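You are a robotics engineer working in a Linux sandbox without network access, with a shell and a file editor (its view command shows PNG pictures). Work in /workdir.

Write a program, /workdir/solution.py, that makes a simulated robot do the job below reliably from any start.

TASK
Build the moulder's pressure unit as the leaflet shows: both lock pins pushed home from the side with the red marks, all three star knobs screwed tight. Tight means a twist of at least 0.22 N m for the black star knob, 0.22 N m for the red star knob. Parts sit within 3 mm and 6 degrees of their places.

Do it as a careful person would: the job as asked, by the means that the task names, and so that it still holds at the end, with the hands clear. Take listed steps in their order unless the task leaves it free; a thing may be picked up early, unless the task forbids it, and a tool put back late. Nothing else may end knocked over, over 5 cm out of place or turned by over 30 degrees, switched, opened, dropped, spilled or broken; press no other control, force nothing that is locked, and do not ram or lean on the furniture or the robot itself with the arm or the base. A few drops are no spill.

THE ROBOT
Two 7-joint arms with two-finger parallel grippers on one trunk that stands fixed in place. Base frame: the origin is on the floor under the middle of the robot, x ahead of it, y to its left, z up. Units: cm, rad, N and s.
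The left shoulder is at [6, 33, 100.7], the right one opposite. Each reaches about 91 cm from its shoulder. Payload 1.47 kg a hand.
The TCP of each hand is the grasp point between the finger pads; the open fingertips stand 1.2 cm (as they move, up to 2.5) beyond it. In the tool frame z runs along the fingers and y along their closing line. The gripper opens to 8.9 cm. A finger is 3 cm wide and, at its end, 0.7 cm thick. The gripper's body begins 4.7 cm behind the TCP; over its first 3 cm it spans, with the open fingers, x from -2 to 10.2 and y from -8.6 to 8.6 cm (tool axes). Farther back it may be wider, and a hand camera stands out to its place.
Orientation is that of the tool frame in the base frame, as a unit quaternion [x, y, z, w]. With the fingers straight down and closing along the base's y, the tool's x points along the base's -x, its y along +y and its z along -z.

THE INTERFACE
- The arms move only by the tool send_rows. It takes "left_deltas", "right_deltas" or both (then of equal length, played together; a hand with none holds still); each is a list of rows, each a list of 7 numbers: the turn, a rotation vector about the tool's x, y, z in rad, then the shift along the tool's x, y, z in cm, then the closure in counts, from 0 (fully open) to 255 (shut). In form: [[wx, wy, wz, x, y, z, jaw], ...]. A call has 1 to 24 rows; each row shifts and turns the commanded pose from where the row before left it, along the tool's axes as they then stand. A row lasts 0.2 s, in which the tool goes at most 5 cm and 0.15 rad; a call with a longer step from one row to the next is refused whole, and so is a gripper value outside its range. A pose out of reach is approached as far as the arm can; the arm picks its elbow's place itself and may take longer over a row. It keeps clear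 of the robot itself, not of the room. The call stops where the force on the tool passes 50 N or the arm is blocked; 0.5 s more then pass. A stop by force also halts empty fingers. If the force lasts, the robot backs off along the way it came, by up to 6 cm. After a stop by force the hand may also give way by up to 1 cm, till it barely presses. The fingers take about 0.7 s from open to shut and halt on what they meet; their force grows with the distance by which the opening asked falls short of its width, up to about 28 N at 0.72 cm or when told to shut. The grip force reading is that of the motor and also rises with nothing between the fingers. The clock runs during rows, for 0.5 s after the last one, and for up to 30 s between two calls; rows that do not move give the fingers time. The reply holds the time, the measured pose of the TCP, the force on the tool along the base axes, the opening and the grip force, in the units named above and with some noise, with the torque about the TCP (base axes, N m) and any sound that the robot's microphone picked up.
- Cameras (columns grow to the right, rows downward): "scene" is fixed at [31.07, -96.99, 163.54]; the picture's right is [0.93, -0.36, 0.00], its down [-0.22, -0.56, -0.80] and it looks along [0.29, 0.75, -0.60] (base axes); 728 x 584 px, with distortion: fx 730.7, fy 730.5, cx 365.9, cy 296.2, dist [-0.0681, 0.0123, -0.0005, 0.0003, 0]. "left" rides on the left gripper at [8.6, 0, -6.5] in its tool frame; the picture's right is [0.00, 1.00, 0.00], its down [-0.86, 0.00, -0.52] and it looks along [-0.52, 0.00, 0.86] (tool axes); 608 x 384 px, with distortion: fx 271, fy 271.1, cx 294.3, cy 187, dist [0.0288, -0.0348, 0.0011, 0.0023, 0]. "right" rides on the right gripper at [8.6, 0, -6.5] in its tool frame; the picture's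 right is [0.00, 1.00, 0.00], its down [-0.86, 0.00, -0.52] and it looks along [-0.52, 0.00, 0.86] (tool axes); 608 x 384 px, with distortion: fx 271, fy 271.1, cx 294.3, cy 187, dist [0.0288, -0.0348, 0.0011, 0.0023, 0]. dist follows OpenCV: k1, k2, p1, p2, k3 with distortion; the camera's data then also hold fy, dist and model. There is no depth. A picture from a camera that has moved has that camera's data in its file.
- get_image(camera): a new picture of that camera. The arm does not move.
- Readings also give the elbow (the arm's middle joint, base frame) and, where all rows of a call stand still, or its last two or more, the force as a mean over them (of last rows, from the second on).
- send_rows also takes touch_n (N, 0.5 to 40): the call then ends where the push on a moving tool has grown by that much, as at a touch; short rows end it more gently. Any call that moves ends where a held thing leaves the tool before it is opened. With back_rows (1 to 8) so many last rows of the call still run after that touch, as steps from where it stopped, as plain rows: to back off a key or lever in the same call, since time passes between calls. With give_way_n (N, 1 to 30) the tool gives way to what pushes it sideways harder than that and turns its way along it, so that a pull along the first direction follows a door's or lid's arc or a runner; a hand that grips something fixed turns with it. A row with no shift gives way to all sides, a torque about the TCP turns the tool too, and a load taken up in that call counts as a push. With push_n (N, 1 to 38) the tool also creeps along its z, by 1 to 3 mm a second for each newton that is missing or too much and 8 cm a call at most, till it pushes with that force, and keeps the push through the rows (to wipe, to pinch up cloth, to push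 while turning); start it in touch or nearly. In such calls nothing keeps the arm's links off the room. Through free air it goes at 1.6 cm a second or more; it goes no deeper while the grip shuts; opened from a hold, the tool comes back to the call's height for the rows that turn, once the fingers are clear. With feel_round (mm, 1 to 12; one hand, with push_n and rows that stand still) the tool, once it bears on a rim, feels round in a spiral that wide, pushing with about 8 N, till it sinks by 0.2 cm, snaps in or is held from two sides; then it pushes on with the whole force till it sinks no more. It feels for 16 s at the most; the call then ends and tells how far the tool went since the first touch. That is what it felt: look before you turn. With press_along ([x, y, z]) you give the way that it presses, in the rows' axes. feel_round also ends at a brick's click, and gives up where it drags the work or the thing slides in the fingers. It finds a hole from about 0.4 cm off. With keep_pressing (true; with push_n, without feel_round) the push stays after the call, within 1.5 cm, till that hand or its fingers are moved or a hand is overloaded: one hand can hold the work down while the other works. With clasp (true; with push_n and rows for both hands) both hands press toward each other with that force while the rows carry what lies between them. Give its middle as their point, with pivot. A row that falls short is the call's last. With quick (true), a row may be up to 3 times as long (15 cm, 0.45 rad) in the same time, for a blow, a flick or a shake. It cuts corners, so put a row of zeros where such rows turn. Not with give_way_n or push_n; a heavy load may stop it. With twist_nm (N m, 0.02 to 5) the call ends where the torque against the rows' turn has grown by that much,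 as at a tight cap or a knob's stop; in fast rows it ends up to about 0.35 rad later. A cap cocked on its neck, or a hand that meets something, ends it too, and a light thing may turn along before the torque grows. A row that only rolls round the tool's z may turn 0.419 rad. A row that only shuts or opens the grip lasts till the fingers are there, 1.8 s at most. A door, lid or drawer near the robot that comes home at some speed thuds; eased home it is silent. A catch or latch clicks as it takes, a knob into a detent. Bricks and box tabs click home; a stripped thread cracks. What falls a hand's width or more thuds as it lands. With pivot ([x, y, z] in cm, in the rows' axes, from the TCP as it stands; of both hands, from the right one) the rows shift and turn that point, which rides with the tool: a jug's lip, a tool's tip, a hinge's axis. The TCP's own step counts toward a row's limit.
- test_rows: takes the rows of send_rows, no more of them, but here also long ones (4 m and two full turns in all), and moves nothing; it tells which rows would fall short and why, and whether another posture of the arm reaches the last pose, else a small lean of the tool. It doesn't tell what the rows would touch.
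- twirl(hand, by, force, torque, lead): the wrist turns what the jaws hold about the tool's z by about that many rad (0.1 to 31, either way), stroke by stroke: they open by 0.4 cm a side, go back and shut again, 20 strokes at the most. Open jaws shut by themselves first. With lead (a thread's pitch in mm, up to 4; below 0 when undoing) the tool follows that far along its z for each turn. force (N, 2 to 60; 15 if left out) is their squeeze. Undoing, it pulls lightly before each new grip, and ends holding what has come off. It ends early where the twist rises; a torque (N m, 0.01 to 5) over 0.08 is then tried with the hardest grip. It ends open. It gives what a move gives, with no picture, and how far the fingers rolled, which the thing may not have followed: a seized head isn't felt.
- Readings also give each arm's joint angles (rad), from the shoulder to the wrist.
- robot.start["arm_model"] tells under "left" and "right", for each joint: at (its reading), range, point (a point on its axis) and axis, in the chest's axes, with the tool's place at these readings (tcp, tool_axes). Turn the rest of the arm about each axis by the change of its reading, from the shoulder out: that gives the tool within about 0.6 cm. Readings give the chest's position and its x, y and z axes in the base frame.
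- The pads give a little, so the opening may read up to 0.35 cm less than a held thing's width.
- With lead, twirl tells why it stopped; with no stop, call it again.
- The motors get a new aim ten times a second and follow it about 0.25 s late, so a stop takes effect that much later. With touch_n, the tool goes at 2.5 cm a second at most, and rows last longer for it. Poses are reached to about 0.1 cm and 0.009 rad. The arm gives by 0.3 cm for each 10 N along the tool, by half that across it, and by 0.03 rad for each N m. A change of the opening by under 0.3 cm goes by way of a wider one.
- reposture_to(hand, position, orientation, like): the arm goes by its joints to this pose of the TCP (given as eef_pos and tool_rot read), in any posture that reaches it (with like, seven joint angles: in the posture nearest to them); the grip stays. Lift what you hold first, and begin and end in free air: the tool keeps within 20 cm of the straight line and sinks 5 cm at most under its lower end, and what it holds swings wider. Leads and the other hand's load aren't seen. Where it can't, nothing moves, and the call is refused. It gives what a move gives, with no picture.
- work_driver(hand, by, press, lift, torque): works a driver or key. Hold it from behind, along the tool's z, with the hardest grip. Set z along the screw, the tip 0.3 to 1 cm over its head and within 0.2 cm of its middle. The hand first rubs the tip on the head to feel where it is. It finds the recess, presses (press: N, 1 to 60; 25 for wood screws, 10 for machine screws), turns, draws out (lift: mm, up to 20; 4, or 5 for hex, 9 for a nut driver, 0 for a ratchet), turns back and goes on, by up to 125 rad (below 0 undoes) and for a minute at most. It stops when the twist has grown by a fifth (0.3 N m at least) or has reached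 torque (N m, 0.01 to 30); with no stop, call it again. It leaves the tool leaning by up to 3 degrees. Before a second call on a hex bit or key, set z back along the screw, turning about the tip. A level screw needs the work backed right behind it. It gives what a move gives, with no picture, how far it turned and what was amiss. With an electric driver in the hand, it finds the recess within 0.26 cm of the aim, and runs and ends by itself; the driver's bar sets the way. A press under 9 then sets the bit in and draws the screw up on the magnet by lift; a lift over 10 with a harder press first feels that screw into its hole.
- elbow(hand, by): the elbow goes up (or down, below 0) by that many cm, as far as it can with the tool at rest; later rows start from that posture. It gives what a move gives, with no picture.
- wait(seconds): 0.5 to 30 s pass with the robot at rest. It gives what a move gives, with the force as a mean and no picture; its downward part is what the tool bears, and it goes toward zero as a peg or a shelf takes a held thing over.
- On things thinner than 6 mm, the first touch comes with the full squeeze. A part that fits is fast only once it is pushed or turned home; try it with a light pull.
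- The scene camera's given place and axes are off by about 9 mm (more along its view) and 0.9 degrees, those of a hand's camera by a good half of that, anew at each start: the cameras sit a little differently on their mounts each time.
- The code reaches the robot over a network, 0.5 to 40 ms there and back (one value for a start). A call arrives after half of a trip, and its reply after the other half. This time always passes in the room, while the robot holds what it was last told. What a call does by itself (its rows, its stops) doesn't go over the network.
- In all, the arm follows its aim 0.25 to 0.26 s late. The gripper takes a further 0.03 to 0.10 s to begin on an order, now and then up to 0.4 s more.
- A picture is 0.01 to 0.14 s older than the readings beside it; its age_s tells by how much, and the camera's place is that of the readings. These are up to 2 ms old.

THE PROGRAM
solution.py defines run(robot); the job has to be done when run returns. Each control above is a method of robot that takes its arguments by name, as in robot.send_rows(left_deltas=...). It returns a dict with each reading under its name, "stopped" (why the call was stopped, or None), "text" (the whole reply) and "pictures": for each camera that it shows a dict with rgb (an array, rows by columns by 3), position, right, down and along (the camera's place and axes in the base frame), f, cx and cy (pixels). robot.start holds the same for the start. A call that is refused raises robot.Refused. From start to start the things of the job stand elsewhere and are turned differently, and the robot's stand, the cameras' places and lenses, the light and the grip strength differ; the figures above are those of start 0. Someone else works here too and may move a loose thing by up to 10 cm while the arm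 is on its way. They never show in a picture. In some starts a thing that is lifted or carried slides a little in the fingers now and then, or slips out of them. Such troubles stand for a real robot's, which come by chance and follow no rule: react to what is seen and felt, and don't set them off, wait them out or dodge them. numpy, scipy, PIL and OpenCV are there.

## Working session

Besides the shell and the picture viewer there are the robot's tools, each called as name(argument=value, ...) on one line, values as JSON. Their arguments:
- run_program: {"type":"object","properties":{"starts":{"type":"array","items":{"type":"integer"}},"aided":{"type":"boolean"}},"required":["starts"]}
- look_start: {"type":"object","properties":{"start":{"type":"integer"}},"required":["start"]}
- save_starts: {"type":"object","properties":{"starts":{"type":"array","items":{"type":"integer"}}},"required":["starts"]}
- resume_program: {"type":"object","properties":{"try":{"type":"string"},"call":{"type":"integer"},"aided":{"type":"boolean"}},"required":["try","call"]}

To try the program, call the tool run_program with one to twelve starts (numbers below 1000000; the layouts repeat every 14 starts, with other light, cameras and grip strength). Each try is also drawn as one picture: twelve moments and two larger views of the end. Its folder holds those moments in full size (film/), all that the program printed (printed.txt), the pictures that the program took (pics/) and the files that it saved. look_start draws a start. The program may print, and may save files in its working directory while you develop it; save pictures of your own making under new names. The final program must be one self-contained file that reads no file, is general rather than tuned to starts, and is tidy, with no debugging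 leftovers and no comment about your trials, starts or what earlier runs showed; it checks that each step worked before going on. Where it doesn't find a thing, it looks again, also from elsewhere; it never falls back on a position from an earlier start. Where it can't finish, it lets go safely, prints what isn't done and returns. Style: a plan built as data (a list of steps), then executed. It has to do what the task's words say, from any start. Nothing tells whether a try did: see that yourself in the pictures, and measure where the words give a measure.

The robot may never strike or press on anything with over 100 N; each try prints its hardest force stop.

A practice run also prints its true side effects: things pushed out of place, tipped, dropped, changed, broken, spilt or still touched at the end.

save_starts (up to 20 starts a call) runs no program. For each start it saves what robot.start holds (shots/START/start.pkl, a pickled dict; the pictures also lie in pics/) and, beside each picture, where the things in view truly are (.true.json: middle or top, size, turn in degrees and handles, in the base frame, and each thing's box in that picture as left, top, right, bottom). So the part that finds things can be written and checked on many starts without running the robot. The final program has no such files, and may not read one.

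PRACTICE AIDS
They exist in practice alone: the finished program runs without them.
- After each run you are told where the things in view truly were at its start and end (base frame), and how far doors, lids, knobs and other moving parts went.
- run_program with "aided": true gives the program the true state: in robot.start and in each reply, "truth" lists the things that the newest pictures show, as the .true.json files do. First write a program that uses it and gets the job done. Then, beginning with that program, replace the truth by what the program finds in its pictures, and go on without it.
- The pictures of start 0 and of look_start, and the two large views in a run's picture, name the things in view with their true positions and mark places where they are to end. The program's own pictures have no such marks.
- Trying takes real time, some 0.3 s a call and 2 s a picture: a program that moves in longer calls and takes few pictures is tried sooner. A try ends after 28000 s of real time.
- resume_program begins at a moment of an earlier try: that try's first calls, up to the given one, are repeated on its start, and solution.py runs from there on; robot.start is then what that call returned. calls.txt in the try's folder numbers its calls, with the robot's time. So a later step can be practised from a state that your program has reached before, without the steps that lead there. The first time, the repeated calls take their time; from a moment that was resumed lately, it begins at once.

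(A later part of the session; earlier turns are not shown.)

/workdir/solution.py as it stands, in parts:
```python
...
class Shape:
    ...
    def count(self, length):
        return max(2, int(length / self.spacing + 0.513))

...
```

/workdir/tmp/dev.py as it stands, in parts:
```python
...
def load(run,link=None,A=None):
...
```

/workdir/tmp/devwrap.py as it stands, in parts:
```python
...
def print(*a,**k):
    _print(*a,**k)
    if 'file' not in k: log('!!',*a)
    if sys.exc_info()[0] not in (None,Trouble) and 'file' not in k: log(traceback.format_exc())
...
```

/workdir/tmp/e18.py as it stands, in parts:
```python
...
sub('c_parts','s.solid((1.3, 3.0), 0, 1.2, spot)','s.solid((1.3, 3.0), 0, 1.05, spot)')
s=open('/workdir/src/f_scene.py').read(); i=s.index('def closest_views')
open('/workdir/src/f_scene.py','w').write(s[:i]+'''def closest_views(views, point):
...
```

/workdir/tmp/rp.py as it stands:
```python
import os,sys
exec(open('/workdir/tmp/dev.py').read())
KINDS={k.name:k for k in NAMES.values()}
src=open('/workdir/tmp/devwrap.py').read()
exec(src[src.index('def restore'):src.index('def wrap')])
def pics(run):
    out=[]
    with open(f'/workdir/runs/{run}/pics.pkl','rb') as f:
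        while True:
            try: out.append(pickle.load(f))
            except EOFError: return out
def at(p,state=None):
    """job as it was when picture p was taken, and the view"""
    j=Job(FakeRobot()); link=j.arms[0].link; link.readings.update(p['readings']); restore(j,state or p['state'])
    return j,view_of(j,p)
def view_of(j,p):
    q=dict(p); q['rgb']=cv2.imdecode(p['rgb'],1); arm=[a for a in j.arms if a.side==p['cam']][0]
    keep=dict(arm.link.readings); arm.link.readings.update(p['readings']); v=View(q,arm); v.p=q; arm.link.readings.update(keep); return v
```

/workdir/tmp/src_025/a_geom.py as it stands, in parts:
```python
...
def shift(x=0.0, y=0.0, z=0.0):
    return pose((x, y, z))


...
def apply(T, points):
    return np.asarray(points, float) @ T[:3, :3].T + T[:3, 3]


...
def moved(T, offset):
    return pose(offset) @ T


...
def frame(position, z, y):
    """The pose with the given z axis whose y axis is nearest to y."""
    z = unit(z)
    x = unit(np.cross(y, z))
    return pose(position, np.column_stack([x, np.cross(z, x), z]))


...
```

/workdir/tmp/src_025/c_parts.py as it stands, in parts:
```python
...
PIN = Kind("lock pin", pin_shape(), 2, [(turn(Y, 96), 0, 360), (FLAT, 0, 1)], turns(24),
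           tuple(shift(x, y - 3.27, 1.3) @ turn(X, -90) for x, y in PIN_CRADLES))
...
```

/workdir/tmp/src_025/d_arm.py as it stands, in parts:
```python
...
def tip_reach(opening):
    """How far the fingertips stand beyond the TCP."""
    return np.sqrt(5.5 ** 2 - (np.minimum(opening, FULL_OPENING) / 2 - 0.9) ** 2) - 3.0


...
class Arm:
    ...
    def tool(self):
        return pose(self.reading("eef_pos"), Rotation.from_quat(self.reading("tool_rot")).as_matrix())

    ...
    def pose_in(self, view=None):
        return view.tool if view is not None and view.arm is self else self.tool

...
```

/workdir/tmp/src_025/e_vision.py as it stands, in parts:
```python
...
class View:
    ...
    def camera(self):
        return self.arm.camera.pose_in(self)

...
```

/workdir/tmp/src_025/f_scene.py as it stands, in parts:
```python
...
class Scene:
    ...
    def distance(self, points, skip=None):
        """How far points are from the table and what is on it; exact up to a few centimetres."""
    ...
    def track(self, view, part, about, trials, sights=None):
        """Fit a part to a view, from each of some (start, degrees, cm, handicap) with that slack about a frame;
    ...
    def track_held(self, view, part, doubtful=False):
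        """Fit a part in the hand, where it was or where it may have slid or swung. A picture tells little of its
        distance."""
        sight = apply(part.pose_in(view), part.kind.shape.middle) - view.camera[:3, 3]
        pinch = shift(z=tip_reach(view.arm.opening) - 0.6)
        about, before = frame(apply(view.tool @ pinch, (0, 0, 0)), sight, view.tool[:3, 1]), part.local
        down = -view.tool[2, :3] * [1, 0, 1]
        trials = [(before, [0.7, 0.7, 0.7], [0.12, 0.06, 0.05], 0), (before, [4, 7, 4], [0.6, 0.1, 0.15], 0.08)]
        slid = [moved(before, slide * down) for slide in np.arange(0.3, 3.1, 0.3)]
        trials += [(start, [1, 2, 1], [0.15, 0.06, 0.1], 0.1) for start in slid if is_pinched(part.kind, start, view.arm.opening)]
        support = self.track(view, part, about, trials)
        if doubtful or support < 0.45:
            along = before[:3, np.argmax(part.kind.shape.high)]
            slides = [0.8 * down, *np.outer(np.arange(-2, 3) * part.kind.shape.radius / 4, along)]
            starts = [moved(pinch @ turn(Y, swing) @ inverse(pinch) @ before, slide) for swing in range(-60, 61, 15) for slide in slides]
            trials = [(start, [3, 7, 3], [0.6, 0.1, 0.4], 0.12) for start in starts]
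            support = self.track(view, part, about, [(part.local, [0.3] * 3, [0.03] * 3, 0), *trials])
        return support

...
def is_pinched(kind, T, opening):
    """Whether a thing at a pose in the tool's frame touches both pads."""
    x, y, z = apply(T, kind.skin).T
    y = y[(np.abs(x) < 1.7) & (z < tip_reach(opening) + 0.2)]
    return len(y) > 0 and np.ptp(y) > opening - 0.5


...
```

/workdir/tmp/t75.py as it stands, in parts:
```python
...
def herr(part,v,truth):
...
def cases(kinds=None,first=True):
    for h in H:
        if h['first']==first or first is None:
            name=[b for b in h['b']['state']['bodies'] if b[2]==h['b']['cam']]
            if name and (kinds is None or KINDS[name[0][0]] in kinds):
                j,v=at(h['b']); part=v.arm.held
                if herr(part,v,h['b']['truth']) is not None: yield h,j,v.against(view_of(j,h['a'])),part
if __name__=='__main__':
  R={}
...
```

```bash
cd /workdir && export OMP_NUM_THREADS=1 OPENBLAS_NUM_THREADS=1 && cat > tmp/t76.py <<'EOF'
src=open('/workdir/tmp/t75.py').read()
exec(src[:src.index("if __name__")])
R=[]
for h,j,view,part in cases([PIN],first=None):
    truth=h['b']['truth']; e0=herr(part,view,truth); before=part.local
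    sight = apply(part.pose_in(view), part.kind.shape.middle) - view.camera[:3, 3]
    pinch = shift(z=tip_reach(view.arm.opening) - 0.6)
    about = frame(apply(view.tool @ pinch, (0, 0, 0)), sight, view.tool[:3, 1])
    down = -view.tool[2, :3] * [1, 0, 1]
    trials = [(before, [0.7, 0.7, 0.7], [0.12, 0.06, 0.05], 0), (before, [4, 7, 4], [0.6, 0.1, 0.15], 0)]
    slid = [moved(before, slide * down) for slide in np.arange(0.3, 3.1, 0.3)]
    trials += [(start, [1, 2, 1], [0.15, 0.06, 0.1], 0) for start in slid if is_pinched(part.kind, start, view.arm.opening)]
    row=[]
    for t in trials:
        s=j.scene.track(view,part,about,[t]); e=herr(part,view,truth); row.append((s,*(e if e is not None else (9,9))))
    R.append((h['run'],h['n'],h['first'],e0,row))
pickle.dump(R,open('/workdir/tmp/pinres.pkl','wb'))
for run,n,first,e0,row in R:
    print(run[-3:],n,int(first),'%5.2f'%e0[0],' | '.join('%.2f %5.2f'%(s,e) for s,e,_ in row))
EOF
time python tmp/t76.py
```

```text
100 28 1  0.08 0.64  0.05 | 0.72  0.29 | 0.73 -0.14 | 0.75 -0.29 | 0.33 -0.70
100 30 0 -0.37 0.74 -0.36 | 0.75 -0.31 | 0.69 -0.51 | 0.54 -0.75
100 37 1 -0.01 0.59 -0.04 | 0.67  0.14 | 0.68 -0.17 | 0.66 -0.34 | 0.31 -0.77 | 0.36 -1.13
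100 39 0  0.20 0.65  0.21 | 0.65  0.20 | 0.68  0.00 | 0.29 -0.27 | 0.31 -0.50
101 32 1  0.03 0.76  0.01 | 0.80 -0.10 | 0.73 -0.27 | 0.63 -0.52 | 0.54 -0.82 | 0.50 -1.20 | 0.56 -1.59
101 40 1  0.06 0.88  0.03 | 0.91  0.03 | 0.86 -0.25 | 0.77 -0.52 | 0.70 -0.80
103 26 1 -0.03 0.53 -0.04 | 0.53 -0.05 | 0.54 -0.12 | 0.37 -0.64 | 0.33 -0.90
103 33 1  0.07 0.83  0.05 | 0.85 -0.01 | 0.80 -0.20 | 0.68 -0.43 | 0.56 -0.80 | 0.55 -1.20
104 27 1  0.05 0.57  0.03 | 0.66  0.25 | 0.65 -0.16 | 0.68 -0.36 | 0.56 -0.71 | 0.52 -1.16
104 29 0 -0.36 0.67 -0.34 | 0.74 -0.12 | 0.61 -0.52 | 0.47 -0.88
104 31 0 -0.73 0.50 -0.72 | 0.77 -0.11 | 0.56 -0.97 | 0.53 -1.29
104 33 0 -0.14 0.70 -0.13 | 0.70 -0.07 | 0.69 -0.26 | 0.61 -0.46
104 39 1 -0.03 0.63 -0.02 | 0.72  0.13 | 0.68 -0.21 | 0.63 -0.48 | 0.52 -0.85
104 41 0  0.17 0.74  0.17 | 0.74  0.21 | 0.74 -0.05 | 0.70 -0.28 | 0.38 -0.67
105 26 1  0.06 0.59  0.07 | 0.56  0.20 | 0.60 -0.10 | 0.53 -0.36 | 0.42 -0.65 | 0.35 -1.00
105 32 1 -0.00 0.59  0.01 | 0.64  0.16 | 0.66 -0.20 | 0.59 -0.46 | 0.51 -0.82 | 0.28 -1.19
106 30 1 -0.01 0.77 -0.01 | 0.79  0.08 | 0.80 -0.15 | 0.74 -0.33 | 0.28 -0.75
106 36 1  0.11 0.75  0.10 | 0.77  0.21 | 0.78 -0.05 | 0.73 -0.21 | 0.31 -0.59 | 0.36 -0.94
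107 32 1 -0.07 0.74 -0.05 | 0.76  0.10 | 0.79 -0.19 | 0.36 -0.58 | 0.39 -0.83
107 38 1 -0.03 0.74  0.01 | 0.81  0.17 | 0.79 -0.08 | 0.39 -0.50 | 0.39 -0.72
108 29 1  0.02 0.80  0.03 | 0.82  0.11 | 0.79 -0.17 | 0.68 -0.46 | 0.54 -0.81 | 0.47 -1.13
108 35 1  0.01 0.65  0.03 | 0.70  0.17 | 0.68 -0.13 | 0.58 -0.45 | 0.53 -0.91 | 0.31 -1.22
109 30 1  0.01 0.68  0.01 | 0.72 -0.12 | 0.66 -0.28 | 0.56 -0.59 | 0.29 -0.90 | 0.34 -1.24
109 36 1 -0.02 0.69 -0.02 | 0.77 -0.21 | 0.71 -0.32 | 0.66 -0.56 | 0.59 -0.85 | 0.46 -1.33 | 0.48 -1.64
109 38 0 -0.19 0.76 -0.18 | 0.77 -0.14 | 0.68 -0.38 | 0.54 -0.74 | 0.58 -1.14 | 0.56 -1.44 | 0.58 -1.76
110 29 1 -0.05 0.48 -0.04 | 0.56  0.22 | 0.60 -0.18 | 0.55 -0.48 | 0.25 -0.92 | 0.16 -1.25 | 0.24 -1.53
110 35 1 -0.10 0.43 -0.09 | 0.57  0.07 | 0.51 -0.23 | 0.44 -0.52 | 0.26 -0.97 | 0.28 -1.24 | 0.20 -1.51
110 37 0  0.06 0.53  0.05 | 0.59 -0.05 | 0.62 -0.19 | 0.56 -0.39 | 0.20 -0.74 | 0.20 -1.01
300 25 1  0.04 0.66  0.05 | 0.72  0.11 | 0.69 -0.13 | 0.62 -0.41 | 0.47 -0.80 | 0.39 -1.19
300 31 1  0.09 0.65  0.10 | 0.71  0.26 | 0.67 -0.09 | 0.64 -0.36 | 0.56 -0.76
301 32 1 -0.02 0.65 -0.01 | 0.76  0.12 | 0.73 -0.13 | 0.67 -0.42 | 0.53 -0.85 | 0.42 -1.22 | 0.40 -1.63
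301 34 0  0.17 0.74  0.17 | 0.76  0.15 | 0.77 -0.05 | 0.69 -0.28 | 0.60 -0.59 | 0.55 -0.90
301 40 1 -0.02 0.75 -0.02 | 0.72  0.20 | 0.75 -0.23 | 0.66 -0.50 | 0.52 -0.86 | 0.44 -1.20
302 26 1 -0.04 0.62 -0.04 | 0.70  0.09 | 0.71 -0.19 | 0.71 -0.36 | 0.33 -0.81 | 0.30 -1.09
302 32 1  0.01 0.67 -0.00 | 0.76  0.32 | 0.72 -0.12 | 0.75 -0.30 | 0.69 -0.52 | 0.38 -1.04
302 34 0  0.30 0.77  0.31 | 0.78  0.21 | 0.83  0.09 | 0.45 -0.20 | 0.43 -0.40
302 36 0  0.25 0.82  0.25 | 0.83  0.17 | 0.85  0.03 | 0.47 -0.27 | 0.44 -0.47
302 38 0  0.22 0.80  0.22 | 0.83  0.14 | 0.86 -0.01 | 0.48 -0.30 | 0.45 -0.50
302 40 0  0.27 0.81  0.27 | 0.82  0.26 | 0.86  0.06 | 0.49 -0.24 | 0.45 -0.44
302 42 0  0.01 0.78  0.02 | 0.81  0.06 | 0.83 -0.14 | 0.43 -0.49 | 0.41 -0.72
303 26 1  0.01 0.72  0.03 | 0.74  0.13 | 0.71 -0.17 | 0.61 -0.48 | 0.54 -0.93 | 0.46 -1.30
303 32 1  0.02 0.74  0.03 | 0.77  0.16 | 0.78 -0.11 | 0.75 -0.29 | 0.38 -0.75
304 25 1  0.06 0.69  0.07 | 0.78  0.16 | 0.75 -0.06 | 0.62 -0.39 | 0.52 -0.81 | 0.34 -1.12 | 0.35 -1.44
304 27 0  0.07 0.78  0.07 | 0.79  0.04 | 0.74 -0.14 | 0.62 -0.40 | 0.52 -0.70 | 0.35 -1.13
304 33 1  0.10 0.56  0.10 | 0.66  0.21 | 0.64 -0.09 | 0.58 -0.39 | 0.51 -0.76 | 0.30 -1.09
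304 35 0  0.15 0.66  0.14 | 0.67  0.11 | 0.70 -0.11 | 0.64 -0.36 | 0.37 -0.77 | 0.42 -1.07
305 26 1  0.06 0.69  0.05 | 0.80 -0.06 | 0.67 -0.22 | 0.51 -0.54 | 0.47 -0.95 | 0.56 -1.29
305 28 0  0.01 0.80  0.02 | 0.79  0.07 | 0.71 -0.20 | 0.55 -0.57 | 0.51 -0.92 | 0.53 -1.25
305 34 1  0.04 0.82  0.03 | 0.89 -0.05 | 0.75 -0.25 | 0.62 -0.56 | 0.57 -0.94 | 0.58 -1.27 | 0.54 -1.54
306 26 1  0.04 0.70 -0.03 | 0.77  0.25 | 0.77 -0.17 | 0.80 -0.33 | 0.75 -0.52 | 0.34 -1.02
306 28 0 -0.33 0.85 -0.31 | 0.87 -0.22 | 0.79 -0.44 | 0.38 -0.86
306 34 1  0.08 0.78  0.07 | 0.80  0.12 | 0.80 -0.11 | 0.74 -0.34 | 0.58 -0.66 | 0.48 -0.97
307 34 1  0.01 0.72  0.03 | 0.77  0.14 | 0.76 -0.09 | 0.64 -0.40 | 0.47 -0.86 | 0.46 -1.36
307 40 1 -0.26 0.59 -0.21 | 0.74  0.04 | 0.71 -0.27 | 0.34 -0.72 | 0.36 -0.96 | 0.36 -1.40
307 42 0  0.03 0.73  0.04 | 0.73  0.07 | 0.75 -0.15 | 0.39 -0.47 | 0.39 -0.71
308 26 1 -0.07 0.65 -0.09 | 0.70 -0.24 | 0.73 -0.26 | 0.29 -0.72 | 0.37 -1.13
308 33 1  0.13 0.64  0.04 | 0.70  0.02 | 0.74 -0.05 | 0.78 -0.14 | 0.38 -0.74
308 35 0 -0.12 0.77 -0.11 | 0.78 -0.10 | 0.75 -0.19 | 0.68 -0.29
309 28 1 -0.05 0.62 -0.06 | 0.67  0.08 | 0.65 -0.17 | 0.51 -0.58 | 0.48 -0.78 | 0.28 -1.19
309 34 1  0.02 0.75  0.03 | 0.79  0.08 | 0.75 -0.16 | 0.66 -0.42 | 0.48 -0.75 | 0.44 -1.19 | 0.39 -1.59
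311 32 1  0.09 0.58  0.09 | 0.57  0.13 | 0.59 -0.11 | 0.58 -0.32 | 0.29 -0.78 | 0.30 -1.00
311 38 1 -0.02 0.81  0.01 | 0.85  0.12 | 0.71 -0.22 | 0.62 -0.53 | 0.50 -0.78
313 26 1 -0.05 0.49 -0.03 | 0.54  0.26 | 0.53 -0.09 | 0.29 -0.68 | 0.31 -1.10
313 33 1 -0.00 0.68 -0.01 | 0.83 -0.18 | 0.80 -0.33 | 0.51 -0.61 | 0.32 -0.94 | 0.32 -1.23
313 35 0 -0.12 0.82 -0.13 | 0.82 -0.17 | 0.83 -0.36 | 0.71 -0.65 | 0.63 -0.97 | 0.34 -1.32
313 37 0 -0.31 0.82 -0.30 | 0.86 -0.19 | 0.83 -0.48 | 0.68 -0.78 | 0.51 -1.25 | 0.41 -1.62
313 39 0 -0.36 0.77 -0.35 | 0.81 -0.23 | 0.81 -0.51 | 0.65 -0.85 | 0.50 -1.29 | 0.34 -1.58
313 41 0 -0.39 0.77 -0.38 | 0.82 -0.27 | 0.78 -0.54 | 0.67 -0.86 | 0.51 -1.30 | 0.33 -1.61
400 36 1  0.02 0.58  0.03 | 0.68  0.13 | 0.68 -0.15 | 0.58 -0.45 | 0.48 -0.85 | 0.36 -1.12
400 38 0  0.13 0.66  0.12 | 0.67  0.08 | 0.66 -0.11 | 0.57 -0.38 | 0.48 -0.68
400 44 1 -0.28 0.31 -0.28 | 0.49 -0.21 | 0.13 -0.59
400 47 1 -0.11 0.71 -0.09 | 0.76  0.05 | 0.77 -0.20 | 0.35 -0.61 | 0.34 -0.87 | 0.30 -1.17
401 26 1  0.03 0.76  0.04 | 0.77  0.12 | 0.77 -0.09 | 0.69 -0.27 | 0.35 -0.69
401 32 1  0.14 0.70  0.11 | 0.76  0.27 | 0.76 -0.03 | 0.74 -0.19 | 0.30 -0.63 | 0.29 -0.92
402 27 1 -0.08 0.58 -0.08 | 0.68  0.25 | 0.65 -0.24 | 0.71 -0.42 | 0.36 -0.87
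402 29 0 -0.40 0.73 -0.39 | 0.75 -0.32 | 0.69 -0.54 | 0.39 -0.93
402 39 1  0.11 0.78  0.12 | 0.79  0.15 | 0.70 -0.13 | 0.61 -0.43 | 0.59 -0.75 | 0.59 -1.05
402 41 0  0.18 0.79  0.18 | 0.78  0.24 | 0.74 -0.03 | 0.64 -0.34 | 0.63 -0.67 | 0.62 -0.98
403 38 1  0.04 0.64  0.03 | 0.67 -0.20 | 0.64 -0.26 | 0.57 -0.51 | 0.39 -0.91 | 0.39 -1.18
403 48 1 -0.08 0.70 -0.11 | 0.78 -0.44 | 0.76 -0.39 | 0.54 -0.62 | 0.51 -0.94
403 50 0 -0.45 0.77 -0.45 | 0.79 -0.50 | 0.79 -0.66 | 0.51 -0.96 | 0.45 -1.31
403 53 1 -0.06 0.75 -0.04 | 0.77  0.09 | 0.69 -0.21 | 0.65 -0.54 | 0.61 -0.84
404 28 1  0.04 0.66  0.05 | 0.72  0.12 | 0.69 -0.13 | 0.58 -0.43 | 0.46 -0.90 | 0.37 -1.08
404 34 1 -0.01 0.73 -0.03 | 0.79  0.07 | 0.76 -0.18 | 0.66 -0.44 | 0.52 -0.76 | 0.39 -1.10
405 37 1  0.02 0.63  0.04 | 0.76  0.24 | 0.66 -0.11 | 0.56 -0.45 | 0.44 -0.87 | 0.40 -1.23
405 39 0  0.29 0.73  0.29 | 0.74  0.30 | 0.73  0.06 | 0.63 -0.21 | 0.50 -0.52 | 0.45 -0.83
405 41 0 -0.01 0.69  0.02 | 0.75  0.20 | 0.73 -0.10 | 0.58 -0.43 | 0.43 -0.77 | 0.36 -1.15
405 47 1  0.04 0.78  0.05 | 0.79  0.13 | 0.75 -0.15 | 0.61 -0.43 | 0.49 -0.75 | 0.37 -1.15
406 30 1 -0.11 0.75 -0.12 | 0.80 -0.14 | 0.83 -0.21 | 0.38 -0.69
406 40 1  0.11 0.54  0.01 | 0.63 -0.06 | 0.68 -0.12 | 0.72 -0.23 | 0.23 -0.62
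406 42 0 -0.19 0.71 -0.20 | 0.72 -0.24 | 0.72 -0.33 | 0.25 -0.67
408 26 1 -0.04 0.68 -0.03 | 0.73  0.07 | 0.69 -0.15 | 0.59 -0.56 | 0.51 -0.95 | 0.33 -1.23
408 36 1 -0.20 0.62 -0.17 | 0.71  0.06 | 0.67 -0.20 | 0.42 -0.72 | 0.37 -0.97
408 38 0  0.07 0.66  0.07 | 0.68  0.05 | 0.68 -0.11 | 0.38 -0.47 | 0.42 -0.71
409 30 1 -0.03 0.75 -0.04 | 0.83 -0.30 | 0.76 -0.38 | 0.66 -0.63 | 0.54 -1.04 | 0.55 -1.36
409 32 0 -0.33 0.83 -0.34 | 0.84 -0.36 | 0.79 -0.59 | 0.64 -0.90 | 0.58 -1.25 | 0.62 -1.56
409 34 0 -0.39 0.80 -0.40 | 0.83 -0.40 | 0.73 -0.67 | 0.65 -1.00 | 0.66 -1.34 | 0.69 -1.64
409 41 1 -0.01 0.77 -0.02 | 0.85 -0.08 | 0.78 -0.35 | 0.72 -0.63 | 0.68 -0.91
409 43 0 -0.12 0.86 -0.12 | 0.87 -0.07 | 0.83 -0.36 | 0.75 -0.64 | 0.71 -0.92 | 0.66 -1.20
410 51 1  0.12 0.57  0.13 | 0.61  0.25 | 0.63 -0.08 | 0.69 -0.32 | 0.58 -0.62 | 0.52 -1.00 | 0.40 -1.53
410 53 0 -0.28 0.70 -0.26 | 0.73 -0.13 | 0.63 -0.45 | 0.56 -0.76 | 0.49 -1.06
410 59 1 -0.10 0.68 -0.09 | 0.76  0.06 | 0.72 -0.28 | 0.63 -0.57 | 0.54 -0.95 | 0.48 -1.31
411 30 1 -0.08 0.53  0.02 | 0.54 -0.09 | 0.38 -0.23 | 0.26 -0.63 | 0.37 -1.04
411 41 1  0.36 0.58  0.34 | 0.71 -0.11 | 0.65  0.09 | 0.51 -0.20 | 0.52 -0.42
411 43 0 -0.18 0.72 -0.19 | 0.74 -0.31 | 0.73 -0.41 | 0.65 -0.63 | 0.47 -1.01
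real	0m14.630s
user	0m13.807s
sys	0m0.642s
```

```bash
cd /workdir && export OMP_NUM_THREADS=1 OPENBLAS_NUM_THREADS=1 && cat > tmp/t77.py <<'EOF'
import pickle,re,glob
R=pickle.load(open('/workdir/tmp/pinres.pkl','rb'))
H=pickle.load(open('/workdir/tmp/held.pkl','rb'))
N={(h['run'],h['n']):h['next'] for h in H}
for run,n,first,e0,row in R:
    hs=[0,0.08]+[0.1]*9
    b=max(range(len(row)),key=lambda i:row[i][0]-hs[i])
    print(run[-3:],n,int(first),'%5.2f -> %5.2f %5.2f'%(e0[0],row[b][1],row[b][2]),N[run,n][:110].replace('\n',' '))
EOF
python tmp/t77.py | head -130
```

```text
100 28 1  0.08 -> -0.29 -0.14 [135 217s]   held #30 0.74 d[ 0.    0.   -0.01] r[ 0.   0.1 -0. ] err[-0.36 -0.07 -0.39] t90/89 open 1.4
100 30 0 -0.37 -> -0.36 -0.13 [137 222s]   press_in True off [-0.05  0.01 -0.18] F [-0.5  0.4 -2.1] M [-0.06  0.09  0.05]
100 37 1 -0.01 ->  0.14  0.08 [185 290s]   held #39 0.65 d[-0. -0.  0.] r[ 0.   0.1 -0. ] err[-0.02 -0.07  0.08] t90/87 open 1.4
100 39 0  0.20 ->  0.21  0.06 [187 295s]   press_in True off [0.13 0.1  0.04] F [ 1.1 -0.7 -0.7] M [-0.02  0.01  0.01]
101 32 1  0.03 ->  0.01  0.05 [164 275s]   press_in True off [-0.1  -0.05  0.06] F [-1.2  1.6  1. ] M [-0.03 -0.01 -0.01]
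101 40 1  0.06 ->  0.03  0.01 [212 355s]   press_in True off [ 0.09 -0.02 -0.06] F [-1.4  1.5  0.6] M [ 0.01  0.03 -0.04]
103 26 1 -0.03 -> -0.04 -0.02 [128 216s]   press_in True off [ 0.02 -0.18 -0.04] F [ 1.7 -1.1  0.1] M [ 0.   -0.02 -0.04]
103 33 1  0.07 ->  0.05  0.03 [171 279s]   press_in True off [-0.07 -0.01  0.04] F [0.  0.4 1.2] M [ 0.    0.   -0.01]
104 27 1  0.05 -> -0.36  0.04 [135 221s]   held #29 0.67 d[ 0.   -0.   -0.01] r[-0.   0.2  0. ] err[-0.15  0.04 -0.3 ] t90/91 open 1.35
104 29 0 -0.36 -> -0.34 -0.03 [139 228s]   press_in False off [-3.66  0.37  0.06] F [ 0.3 -0.2 -1. ] M [ 0.    0.   -0.01]
104 31 0 -0.73 -> -0.11  0.07 [155 250s]   held #33 0.70 d[ 0. -0. -0.] r[ 0.   0.1 -0. ] err[-0.17  0.1  -0.19] t89/89 open 1.35
104 33 0 -0.14 -> -0.13 -0.12 [157 255s]   press_in True off [-0.08 -0.04  0.12] F [-2.4  1.  -1.3] M [0.02 0.05 0.06]
104 39 1 -0.03 ->  0.13  0.12 [204 322s]   held #41 0.74 d[0.   0.01 0.01] r[ 0.   0.  -0.1] err[ 0.03 -0.08  0.08] t90/88 open 1.4
104 41 0  0.17 ->  0.17  0.05 [206 328s]   press_in True off [-0.1   0.07  0.21] F [-0.6  0.  -1. ] M [-0.03  0.01  0.01]
105 26 1  0.06 ->  0.07 -0.09 [126 212s]   press_in True off [-0.01 -0.05  0.05] F [0.2 0.2 0.6] M [-0.03 -0.02  0.04]
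105 32 1 -0.00 ->  0.01  0.04 [168 279s]   press_in True off [ 0.03 -0.03 -0.02] F [1.5 0.4 0.1] M [ 0.04 -0.02 -0.01]
106 30 1 -0.01 -> -0.01 -0.04 [149 235s]   press_in True off [-0.11  0.07 -0.05] F [-0.4  0.1 -0.6] M [ 0.01 -0.03  0.  ]
106 36 1  0.11 ->  0.10 -0.03 [189 298s]   press_in True off [ 0.05 -0.08 -0.02] F [ 0.8  0.  -0.2] M [-0.03  0.02 -0.02]
107 32 1 -0.07 -> -0.05 -0.01 [162 256s]   press_in True off [-0.11 -0.02  0.05] F [ 0.7 -0.4 -0.3] M [-0.03  0.07  0.01]
107 38 1 -0.03 ->  0.01  0.08 [203 319s]   press_in True off [-0.02 -0.05  0.11] F [-0.9  0.4  0.1] M [-0.02  0.01  0.  ]
108 29 1  0.02 ->  0.03 -0.06 [145 231s]   press_in True off [0.05 0.05 0.14] F [1.  0.2 0.2] M [-0.02  0.01  0.01]
108 35 1  0.01 ->  0.03 -0.02 [186 300s]   press_in True off [ 0.05  0.08 -0.02] F [-0.4 -1.1  0. ] M [-0.04  0.04 -0.03]
109 30 1  0.01 ->  0.01  0.01 [150 238s]   press_in True off [ 0.05  0.07 -0.03] F [-1.7  0.4  0.3] M [ 0.01  0.02 -0.08]
109 36 1 -0.02 -> -0.21 -0.01 [196 309s]   held #38 0.76 d[ 0.01  0.   -0.  ] r[-0.1  0.   0.1] err[ 0.04  0.04 -0.02] t90/93 open 1.4
109 38 0 -0.19 -> -0.18 -0.07 [198 314s]   press_in True off [-0.01 -0.02 -0.1 ] F [ 0.8 -0.6  0.7] M [0.01 0.06 0.01]
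110 29 1 -0.05 -> -0.18  0.09 [140 229s]   press_in True off [-0.15 -0.09 -0.03] F [-0.4  0.1  0.3] M [0.03 0.02 0.03]
110 35 1 -0.10 ->  0.07  0.03 [186 296s]   held #37 0.53 d[-0.    0.01  0.01] r[-0.   0.   0.1] err[-0.03 -0.06 -0.08] t90/87 open 1.41
110 37 0  0.06 ->  0.05  0.05 [188 301s]   press_in True off [0.04 0.08 0.03] F [-0.2 -0.4 -0.3] M [0.01 0.01 0.01]
300 25 1  0.04 ->  0.05  0.06 [126 198s]   press_in True off [ 0.08 -0.11  0.08] F [0.1 0.1 0.1] M [-0.02  0.    0.01]
300 31 1  0.09 ->  0.10  0.03 [167 262s]   press_in True off [-0.04  0.    0.07] F [-1.2  0.3 -0.5] M [-0.02 -0.01 -0.02]
301 32 1 -0.02 ->  0.12 -0.09 [159 226s]   held #34 0.74 d[-0.    0.01  0.01] r[ 0.   0.  -0.1] err[-0.01  0.07  0.08] t90/88 open 1.39
301 34 0  0.17 ->  0.17 -0.09 [163 234s]   press_in True off [ 0.12 -0.02  0.05] F [ 0.  -0.4  0.1] M [-0.01 -0.02  0.  ]
301 40 1 -0.02 -> -0.02 -0.03 [206 299s]   press_in True off [-0.04 -0.07  0.09] F [-0.3  0.  -0.7] M [0.05 0.09 0.05]
302 26 1 -0.04 -> -0.04  0.02 [127 193s]   press_in True off [ 0.    0.08 -0.03] F [-0.6 -0.8 -0.6] M [-0.02  0.   -0.02]
302 32 1  0.01 ->  0.32  0.17 [173 255s]   held #34 0.77 d[-0.01  0.   -0.  ] r[-0.  0.  0.] err[-0.05 -0.06  0.17] t90/87 open 1.34
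302 34 0  0.30 ->  0.31  0.07 [177 261s]   press_in False off [-3.74  0.04 -0.05] F [-0.1  0.1 -0.6] M [ 0.02 -0.01 -0.01]
302 36 0  0.25 ->  0.25  0.04 [189 278s]   press_in False off [-3.65  0.06  0.01] F [ 0.6  0.3 -0.9] M [-0.02  0.04  0.01]
302 38 0  0.22 ->  0.22  0.01 [201 296s]   press_in False off [-3.68  0.09 -0.02] F [ 0.5 -0.3 -1.2] M [0.02 0.   0.  ]
302 40 0  0.27 ->  0.27  0.02 [211 310s]   press_in False off [-3.65  0.02 -0.01] F [-0.5 -1.  -0.1] M [-0.03  0.03  0.  ]
302 42 0  0.01 ->  0.02  0.05 [221 325s]   press_in True off [-0.05  0.05  0.01] F [-0.8  1.3  0. ] M [ 0.04 -0.02  0.03]
303 26 1  0.01 ->  0.03 -0.07 [127 190s]   press_in True off [0.   0.07 0.08] F [ 0.3 -0.8  0.1] M [-0.01  0.02  0.04]
303 32 1  0.02 ->  0.03 -0.07 [168 251s]   press_in True off [ 0.07 -0.01 -0.02] F [-0.3 -0.6  0.4] M [0.02 0.02 0.  ]
304 25 1  0.06 ->  0.16 -0.07 [129 192s]   held #27 0.78 d[-0.01  0.    0.01] r[ 0.  0. -0.] err[-0.07  0.04 -0.02] t90/88 open 1.4
304 27 0  0.07 ->  0.07 -0.06 [133 200s]   press_in True off [-0.   -0.12  0.02] F [-0.3 -0.1  0.4] M [ 0.02 -0.04  0.  ]
304 33 1  0.10 ->  0.21  0.05 [176 263s]   held #35 0.66 d[-0.    0.    0.01] r[ 0.   0.  -0.1] err[-0.08  0.01  0.02] t90/87 open 1.38
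304 35 0  0.15 ->  0.14 -0.01 [180 271s]   press_in True off [0.01 0.09 0.02] F [0.2 0.8 0.7] M [ 0.    0.   -0.02]
305 26 1  0.06 -> -0.06 -0.03 [129 191s]   held #28 0.80 d[ 0.01  0.   -0.  ] r[ 0.  0. -0.] err[-0.06  0.01  0.12] t90/92 open 1.37
305 28 0  0.01 ->  0.02  0.07 [131 196s]   press_in True off [ 0.04 -0.   -0.02] F [-0.7  0.7  0.7] M [ 0.02  0.   -0.03]
305 34 1  0.04 ->  0.03  0.09 [174 260s]   press_in True off [-0.02 -0.13  0.03] F [ 0.3 -0.7 -0.7] M [-0.03 -0.03 -0.01]
306 26 1  0.04 -> -0.33  0.08 [130 197s]   held #28 0.85 d[ 0.    0.   -0.01] r[-0.   0.2  0.1] err[-0.25 -0.02 -0.27] t90/91 open 1.38
306 28 0 -0.33 -> -0.31 -0.00 [132 202s]   press_in True off [-0.06  0.03 -0.08] F [ 0.9 -1.8  0. ] M [-0.01  0.01 -0.04]
306 34 1  0.08 ->  0.07 -0.03 [173 263s]   press_in True off [-0.07 -0.06  0.09] F [ 0.9  0.5 -0.7] M [-0.04  0.04  0.02]
307 34 1  0.01 ->  0.03 -0.00 [175 259s]   press_in True off [-0.03  0.05 -0.02] F [-0.1 -0.6  2.9] M [-0.02 -0.08  0.04]
307 40 1 -0.26 ->  0.04 -0.00 [221 325s]   held #42 0.73 d[ 0. -0.  0.] r[ 0.   0.1 -0. ] err[-0.05  0.05 -0.02] t90/89 open 1.42
307 42 0  0.03 ->  0.04 -0.06 [223 330s]   press_in True off [ 0.05  0.01 -0.03] F [-0.5 -0.4  0.3] M [ 0.03 -0.01  0.01]
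308 26 1 -0.07 -> -0.09  0.08 [130 196s]   press_in True off [ 0.01 -0.02 -0.  ] F [ 0.5  2.  -0.3] M [ 0.02  0.03 -0.07]
308 33 1  0.13 -> -0.14  0.12 [176 257s]   held #35 0.77 d[-0. -0. -0.] r[ 0.  -0.1  0. ] err[-0.2   0.13 -0.12] t90/90 open 1.38
308 35 0 -0.12 -> -0.11  0.12 [178 261s]   press_in True off [ 0.05  0.13 -0.05] F [ 0.3 -0.8 -0.2] M [ 0.01 -0.01  0.02]
309 28 1 -0.05 -> -0.06  0.04 [132 201s]   press_in True off [0.03 0.05 0.  ] F [ 0.2 -0.2 -0.8] M [-0.02 -0.01  0.01]
309 34 1  0.02 ->  0.03 -0.00 [174 262s]   press_in True off [-0.15  0.04  0.04] F [-0.1 -0.5 -0.2] M [-0.01 -0.02  0.04]
311 32 1  0.09 ->  0.09  0.01 [165 245s]   press_in True off [ 0.02 -0.1   0.03] F [-1.8 -0.1  0.4] M [ 0.03  0.01 -0.03]
311 38 1 -0.02 ->  0.01  0.16 [207 310s]   press_in True off [ 0.03 -0.04  0.  ] F [-0.1 -0.2  1.3] M [-0.02  0.    0.  ]
313 26 1 -0.05 -> -0.03 -0.04 [127 201s]   press_in True off [-0.02 -0.04  0.1 ] F [-0.4  0.3 -0.7] M [-0.01  0.01 -0.03]
313 33 1 -0.00 -> -0.18 -0.10 [174 263s]   held #35 0.82 d[-0.  0.  0.] r[-0.  -0.1  0. ] err[-0.01  0.03 -0.02] t90/92 open 1.38
313 35 0 -0.12 -> -0.13 -0.03 [178 269s]   press_in False off [ 0.52 -3.72 -0.13] F [-0.3  0.  -0.7] M [0.02 0.03 0.03]
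313 37 0 -0.31 -> -0.30 -0.07 [190 286s]   press_in False off [ 0.48 -3.58  0.2 ] F [-0.3 -0.1 -0.4] M [-0.02 -0.01  0.02]
313 39 0 -0.36 -> -0.35 -0.07 [200 300s]   press_in False off [ 0.37 -3.61 -0.03] F [0.4 0.4 0. ] M [ 0.01  0.   -0.02]
313 41 0 -0.39 -> -0.38 -0.03 [208 312s]   press_in True off [-0.13 -0.07 -0.01] F [ 2.3 -0.5 -0.8] M [-0.02 -0.04 -0.07]
400 36 1  0.02 ->  0.13  0.03 [190 281s]   held #38 0.66 d[-0.01  0.01  0.01] r[ 0. -0. -0.] err[-0.01 -0.01 -0.  ] t90/87 open 1.41
400 38 0  0.13 ->  0.12 -0.03 [192 285s]   press_in True off [-0.06  0.08  0.  ] F [-1.3 -0.6  0.1] M [-0.04  0.04 -0.01]
400 44 1 -0.28 -> -0.21 -0.44 [231 340s]   press_in True off [-0.   -0.09 -0.07] F [-0.3 -0.1 -0.9] M [ 0.01  0.03 -0.01]
400 47 1 -0.11 -> -0.09 -0.14 [254 369s]   press_in True off [-0.17 -0.03  0.03] F [-0.8  1.4 -2. ] M [0.   0.09 0.01]
401 26 1  0.03 ->  0.04 -0.01 [128 198s]   press_in True off [ 0.02  0.08 -0.02] F [ 0.1 -0.2 -0.3] M [-0.01  0.02 -0.01]
401 32 1  0.14 ->  0.11  0.03 [169 272s]   press_in True off [-0.13  0.05  0.01] F [-0.1  0.   2.2] M [-0.02 -0.05  0.03]
402 27 1 -0.08 -> -0.42 -0.02 [140 209s]   held #29 0.73 d[ 0.    0.01 -0.01] r[ 0.   0.1 -0.1] err[-0.26  0.02 -0.4 ] t90/90 open 1.4
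402 29 0 -0.40 -> -0.39 -0.05 [142 214s]   press_in True off [-0.04  0.04 -0.12] F [-1.6  1.2 -2.9] M [-0.03  0.11 -0.02]
402 39 1  0.11 ->  0.12 -0.04 [208 312s]   press_in False off [-3.63  0.11 -0.09] F [-0.3 -0.7 -1.4] M [ 0.    0.02 -0.01]
402 41 0  0.18 ->  0.18  0.03 [218 328s]   press_in True off [-0.15  0.06  0.05] F [-0.9  0.1  0.5] M [-0.03 -0.02  0.02]
403 38 1  0.04 ->  0.03  0.01 [187 292s]   press_in True off [-0.05  0.07 -0.02] F [-0.1  0.1 -0.4] M [-0.03  0.    0.  ]
403 48 1 -0.08 -> -0.44 -0.02 [254 390s]   held #50 0.77 d[-0. -0.  0.] r[ 0. -0. -0.] err[-0.15  0.02 -0.22] t96/89 open 1.39
403 50 0 -0.45 -> -0.45  0.08 [256 393s]   press_in True off [-0.04  0.04 -0.09] F [ 0.1  0.6 -0.8] M [ 0.01  0.01 -0.02]
403 53 1 -0.06 -> -0.04  0.01 [284 436s]   press_in True off [ 0.04 -0.13  0.  ] F [ 0.4 -0.4 -0.7] M [ 0.03  0.   -0.03]
404 28 1  0.04 ->  0.05 -0.02 [141 216s]   press_in True off [-0.01  0.05 -0.04] F [ 0.4 -0.6  0.1] M [ 0.   -0.01 -0.01]
404 34 1 -0.01 -> -0.03  0.02 [184 279s]   press_in True off [-0.14 -0.04  0.04] F [0.2 0.1 0. ] M [0.02 0.01 0.02]
405 37 1  0.02 ->  0.24 -0.01 [191 308s]   held #39 0.73 d[ 0. -0. -0.] r[ 0.   0.1 -0.1] err[ 0.02 -0.01  0.19] t90/88 open 1.34
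405 39 0  0.29 ->  0.29  0.01 [195 316s]   press_in False off [-3.67  0.01 -0.06] F [0.3 0.2 0.1] M [-0.01  0.01 -0.01]
405 41 0 -0.01 ->  0.02 -0.02 [205 334s]   press_in True off [0.05 0.05 0.04] F [-0.9  0.4  0.8] M [-0.04 -0.03  0.01]
405 47 1  0.04 ->  0.05  0.03 [246 408s]   press_in True off [-0.03 -0.01 -0.03] F [-0.5 -0.2  0.8] M [0.   0.01 0.  ]
406 30 1 -0.11 -> -0.12 -0.01 [152 242s]   press_in True off [-0.15  0.02 -0.03] F [ 0.5 -0.2 -0.4] M [-0.03 -0.01 -0.01]
406 40 1  0.11 -> -0.23  0.15 [211 341s]   held #42 0.71 d[-0.   -0.    0.01] r[-0.   0.1  0.1] err[-0.16  0.04 -0.18] t90/90 open 1.37
406 42 0 -0.19 -> -0.20  0.07 [213 346s]   press_in True off [-0.1  -0.08 -0.1 ] F [ 0.4  0.4 -1. ] M [ 0.02 -0.01 -0.03]
408 26 1 -0.04 -> -0.03 -0.01 [130 211s]   press_in True off [-0.07  0.08  0.19] F [-0.2 -0.2 -1.1] M [-0.05  0.03 -0.02]
408 36 1 -0.20 ->  0.06  0.04 [200 313s]   held #38 0.66 d[-0. -0.  0.] r[-0.  0.  0.] err[-0.12  0.04 -0.01] t90/88 open 1.4
408 38 0  0.07 ->  0.07 -0.20 [202 318s]   press_in True off [0.02 0.11 0.08] F [-0.5 -0.3 -0.6] M [ 0.01 -0.04  0.  ]
409 30 1 -0.03 -> -0.30  0.01 [156 241s]   held #32 0.83 d[0. 0. 0.] r[ 0. -0. -0.] err[-0.03  0.07 -0.14] t90/94 open 1.37
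409 32 0 -0.33 -> -0.34  0.08 [160 248s]   press_in False off [ 0.02  3.77 -0.08] F [0.1 0.4 0.1] M [ 0.01  0.03 -0.01]
409 34 0 -0.39 -> -0.40 -0.04 [170 264s]   press_in True off [ 0.02 -0.05  0.01] F [ 0.  1. -1.] M [ 0.06 -0.03 -0.03]
409 41 1 -0.01 -> -0.08 -0.00 [221 337s]   held #43 0.86 d[ 0.  0. -0.] r[-0.  0.  0.] err[-0.04  0.06 -0.02] t90/92 open 1.38
409 43 0 -0.12 -> -0.12  0.13 [223 341s]   press_in True off [ 0.05 -0.05  0.17] F [ 0.5 -0.2  0.2] M [0.02 0.02 0.04]
410 51 1  0.12 -> -0.32  0.04 [258 368s]   held #53 0.70 d[ 0.01  0.02 -0.01] r[ 0.1  0.2 -0.1] err[-0.16 -0.06 -0.36] t90/88 open 1.43
410 53 0 -0.28 -> -0.26  0.09 [262 375s]   press_in True off [-0.19 -0.02 -0.12] F [-3.9 -0.1 -0.3] M [-0.01  0.03 -0.03]
410 59 1 -0.10 -> -0.09  0.10 [304 438s]   press_in True off [-0.1   0.09  0.  ] F [-1.1  0.4  0. ] M [-0.01  0.01 -0.03]
411 30 1 -0.08 ->  0.02 -0.05 [151 236s]   press_in True off [ 0.04 -0.05 -0.04] F [-0.7 -0.9  2.7] M [ 0.08 -0.02  0.01]
411 41 1  0.36 -> -0.11 -0.11 [223 330s]   held #43 0.72 d[-0.   -0.    0.01] r[-0.  -0.1 -0. ] err[-0.02 -0.06 -0.14] t90/91 open 1.39
411 43 0 -0.18 -> -0.19 -0.03 [225 334s]   press_in True off [ 0.04 -0.09  0.03] F [-0.4 -0.6 -0.5] M [ 0.01  0.01 -0.01]
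```

```bash
cd /workdir && export OMP_NUM_THREADS=1 OPENBLAS_NUM_THREADS=1 && cat > tmp/t78.py <<'EOF'
src=open('/workdir/tmp/t75.py').read()
exec(src[:src.index("if __name__")])
R={}
for h,j,view,part in cases([PIN],first=True):
  truth=h['b']['truth']; orig=part.local
  down = -view.tool[2, :3] * [1, 0, 1]
  for sl in (0,0.3,0.5,0.8):
    before=part.local=moved(orig,-sl*down); e0=herr(part,view,truth)
    sight = apply(part.pose_in(view), part.kind.shape.middle) - view.camera[:3, 3]
    pinch = shift(z=tip_reach(view.arm.opening) - 0.6)
    about = frame(apply(view.tool @ pinch, (0, 0, 0)), sight, view.tool[:3, 1])
    trials = [(before, [0.7, 0.7, 0.7], [0.12, 0.06, 0.05], 0), (before, [4, 7, 4], [0.6, 0.1, 0.15], 0)]
    slid = [moved(before, slide * down) for slide in np.arange(0.3, 3.1, 0.3)]
    trials += [(start, [1, 2, 1], [0.15, 0.06, 0.1], 0) for start in slid[:5]]
    row=[]
    for t in trials:
        s=j.scene.track(view,part,about,[t]); e=herr(part,view,truth); row.append((s,*(e if e is not None else (9,9))))
    R.setdefault(sl,[]).append(row)
pickle.dump(R,open('/workdir/tmp/pinres2.pkl','wb'))
for hw,hs in ((0.08,0.1),(0.12,0.14),(0.15,0.15),(0.15,0.12),(0.2,0.15),(0.2,0.2),(9,0.1),(9,0.13),(9,0.16),(9,9)):
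    out=[]
    for sl,rows in R.items():
        e=np.array([max(zip(row,[0,hw]+[hs]*9),key=lambda x:x[0][0]-x[1])[0][1] for row in rows])
        out.append('%.1f: hi %2d lo %2d'%(sl,(e>0.22).sum(),(e<-0.28).sum()))
    print(hw,hs,' | '.join(out))
EOF
time python tmp/t78.py
```

```text
0.08 0.1 0.0: hi  2 lo  7 | 0.3: hi 22 lo  5 | 0.5: hi 23 lo  5 | 0.8: hi 22 lo  3
0.12 0.14 0.0: hi  1 lo  0 | 0.3: hi 36 lo  5 | 0.5: hi 34 lo  4 | 0.8: hi 29 lo  3
0.15 0.15 0.0: hi  1 lo  0 | 0.3: hi 38 lo  5 | 0.5: hi 39 lo  4 | 0.8: hi 26 lo  4
0.15 0.12 0.0: hi  1 lo  3 | 0.3: hi 31 lo  6 | 0.5: hi 23 lo  5 | 0.8: hi 14 lo  6
0.2 0.15 0.0: hi  1 lo  0 | 0.3: hi 38 lo  5 | 0.5: hi 37 lo  5 | 0.8: hi 22 lo  6
0.2 0.2 0.0: hi  1 lo  0 | 0.3: hi 43 lo  2 | 0.5: hi 55 lo  3 | 0.8: hi 39 lo  4
9 0.1 0.0: hi  1 lo  6 | 0.3: hi 20 lo  7 | 0.5: hi 17 lo  7 | 0.8: hi  9 lo  7
9 0.13 0.0: hi  1 lo  0 | 0.3: hi 33 lo  6 | 0.5: hi 29 lo  5 | 0.8: hi 16 lo  7
9 0.16 0.0: hi  1 lo  0 | 0.3: hi 41 lo  3 | 0.5: hi 41 lo  5 | 0.8: hi 26 lo  7
9 9 0.0: hi  1 lo  0 | 0.3: hi 48 lo  0 | 0.5: hi 66 lo  0 | 0.8: hi 68 lo  0
real	0m30.275s
user	0m28.748s
sys	0m0.558s
```

```bash
cd /workdir && export OMP_NUM_THREADS=1 OPENBLAS_NUM_THREADS=1 && python - <<'EOF'
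p='src/f_scene.py'; s=open(p).read()
def sub(a,b):
    global s
    assert s.count(a)==1,a
    s=s.replace(a,b)
sub('''A picture tells little of its
        distance."""''','''A picture tells little of its
        distance, nor of the pitch of a pin, which points away from the camera."""''')
sub('''        trials = [(before, [0.7, 0.7, 0.7], [0.12, 0.06, 0.05], 0), (before, [4, 7, 4], [0.6, 0.1, 0.15], 0.08)]
''','''        handicap = 0.13 if part.kind is PIN else 0.08
        trials = [(before, [0.7, 0.7, 0.7], [0.12, 0.06, 0.05], 0), (before, [4, 7, 4], [0.6, 0.1, 0.15], handicap)]
''')
sub('''[0.15, 0.06, 0.1], 0.1) for start in slid''','''[0.15, 0.06, 0.1], handicap + 0.02) for start in slid''')
sub('''[0.6, 0.1, 0.4], 0.12) for start in starts''','''[0.6, 0.1, 0.4], handicap + 0.04) for start in starts''')
open(p,'w').write(s)
EOF
awk 'length>138' src/*.py | head; awk '{print length}' src/*.py | sort -n | tail -3
cat tmp/dev.py | head -30; cat build.py
```

```text
        colours = np.array([[cv2.remap(image, (line + k * along).astype(np.float32), None, cv2.INTER_CUBIC, borderMode=cv2.BORDER_REPLICATE)
                near = np.flatnonzero((np.abs(x - middle[0]) < reach[0]) & (np.abs(y - middle[1]) < reach[1]) & (z < middle[2] + reach[2]))
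        trials += [(start, [1, 2, 1], [0.15, 0.06, 0.1], handicap + 0.02) for start in slid if is_pinched(part.kind, start, view.arm.opening)]
139
140
142
import pickle,sys,glob,time,os
os.environ.setdefault('OMP_NUM_THREADS','1')
for f in sorted(glob.glob('/workdir/src/*.py')): exec(compile(open(f).read(),f,'exec'))
np.set_printoptions(precision=2,suppress=True,linewidth=170)
RUNS={int(r.split('start')[1])%14:r for r in sorted(glob.glob('/workdir/runs/01[34]_start*'))}
START0=pickle.load(open('/workdir/shots/0/start.pkl','rb'))
class FakeRobot:
    start=START0
    class Refused(Exception): pass
def arms():
    link=Link(FakeRobot()); return link,{s:Arm(link,s) for s in('left','right')}
def load(run,link=None,A=None):
    if A is None: link,A=arms()
    P=pickle.load(open(run+'/pics.pkl','rb')); V=[]
    for p in P:
        if p['cam'] not in A: V.append(None); continue
        link.readings[p['cam']+'_opening']=p['open'+p['cam']]
        link.readings[p['cam']+'_eef_pos']=np.array(p['position'])-np.column_stack([p['right'],p['down'],p['along']])@CAMERA[:3,:3].T@CAMERA[:3,3]
        v=View(p,A[p['cam']]); v.tag=p['tag']; v.p=p; V.append(v)
    truth={}
    for p in P:
        for t in p.get('truth') or []: truth[t['name'],tuple(np.round(t['centre']))]=t
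    return A,V,list(truth.values())
def draw(v,seen,bodies=(),s=2):
    im=cv2.resize(v.p['rgb'][...,::-1],None,fx=s,fy=s,interpolation=cv2.INTER_CUBIC)
    for b in seen:
        for u in v.edges(b,bodies)[1]: cv2.circle(im,tuple(np.round(((u+.5)*s-.5)*16).astype(int)),14,(0,255,255),-1,cv2.LINE_AA,4)
    return im
def sheet(ims,cols=3,out='/workdir/tmp/a.png'):
    ims=list(ims)
"""python build.py            -> final solution.py
python build.py dev [args]  -> solution.py with logging"""
import glob,sys
s=''.join(open(f).read() for f in sorted(glob.glob('/workdir/src/*.py')))
if len(sys.argv)>1:
    s+='\n\n'+open('/workdir/tmp/devwrap.py').read()+f"\ndef run(robot): dev_run(robot,{sys.argv[2] if len(sys.argv)>2 else ''})\n"
compile(s,'solution.py','exec'); open('/workdir/solution.py','w').write(s); print(len(s.splitlines()),'lines')
```

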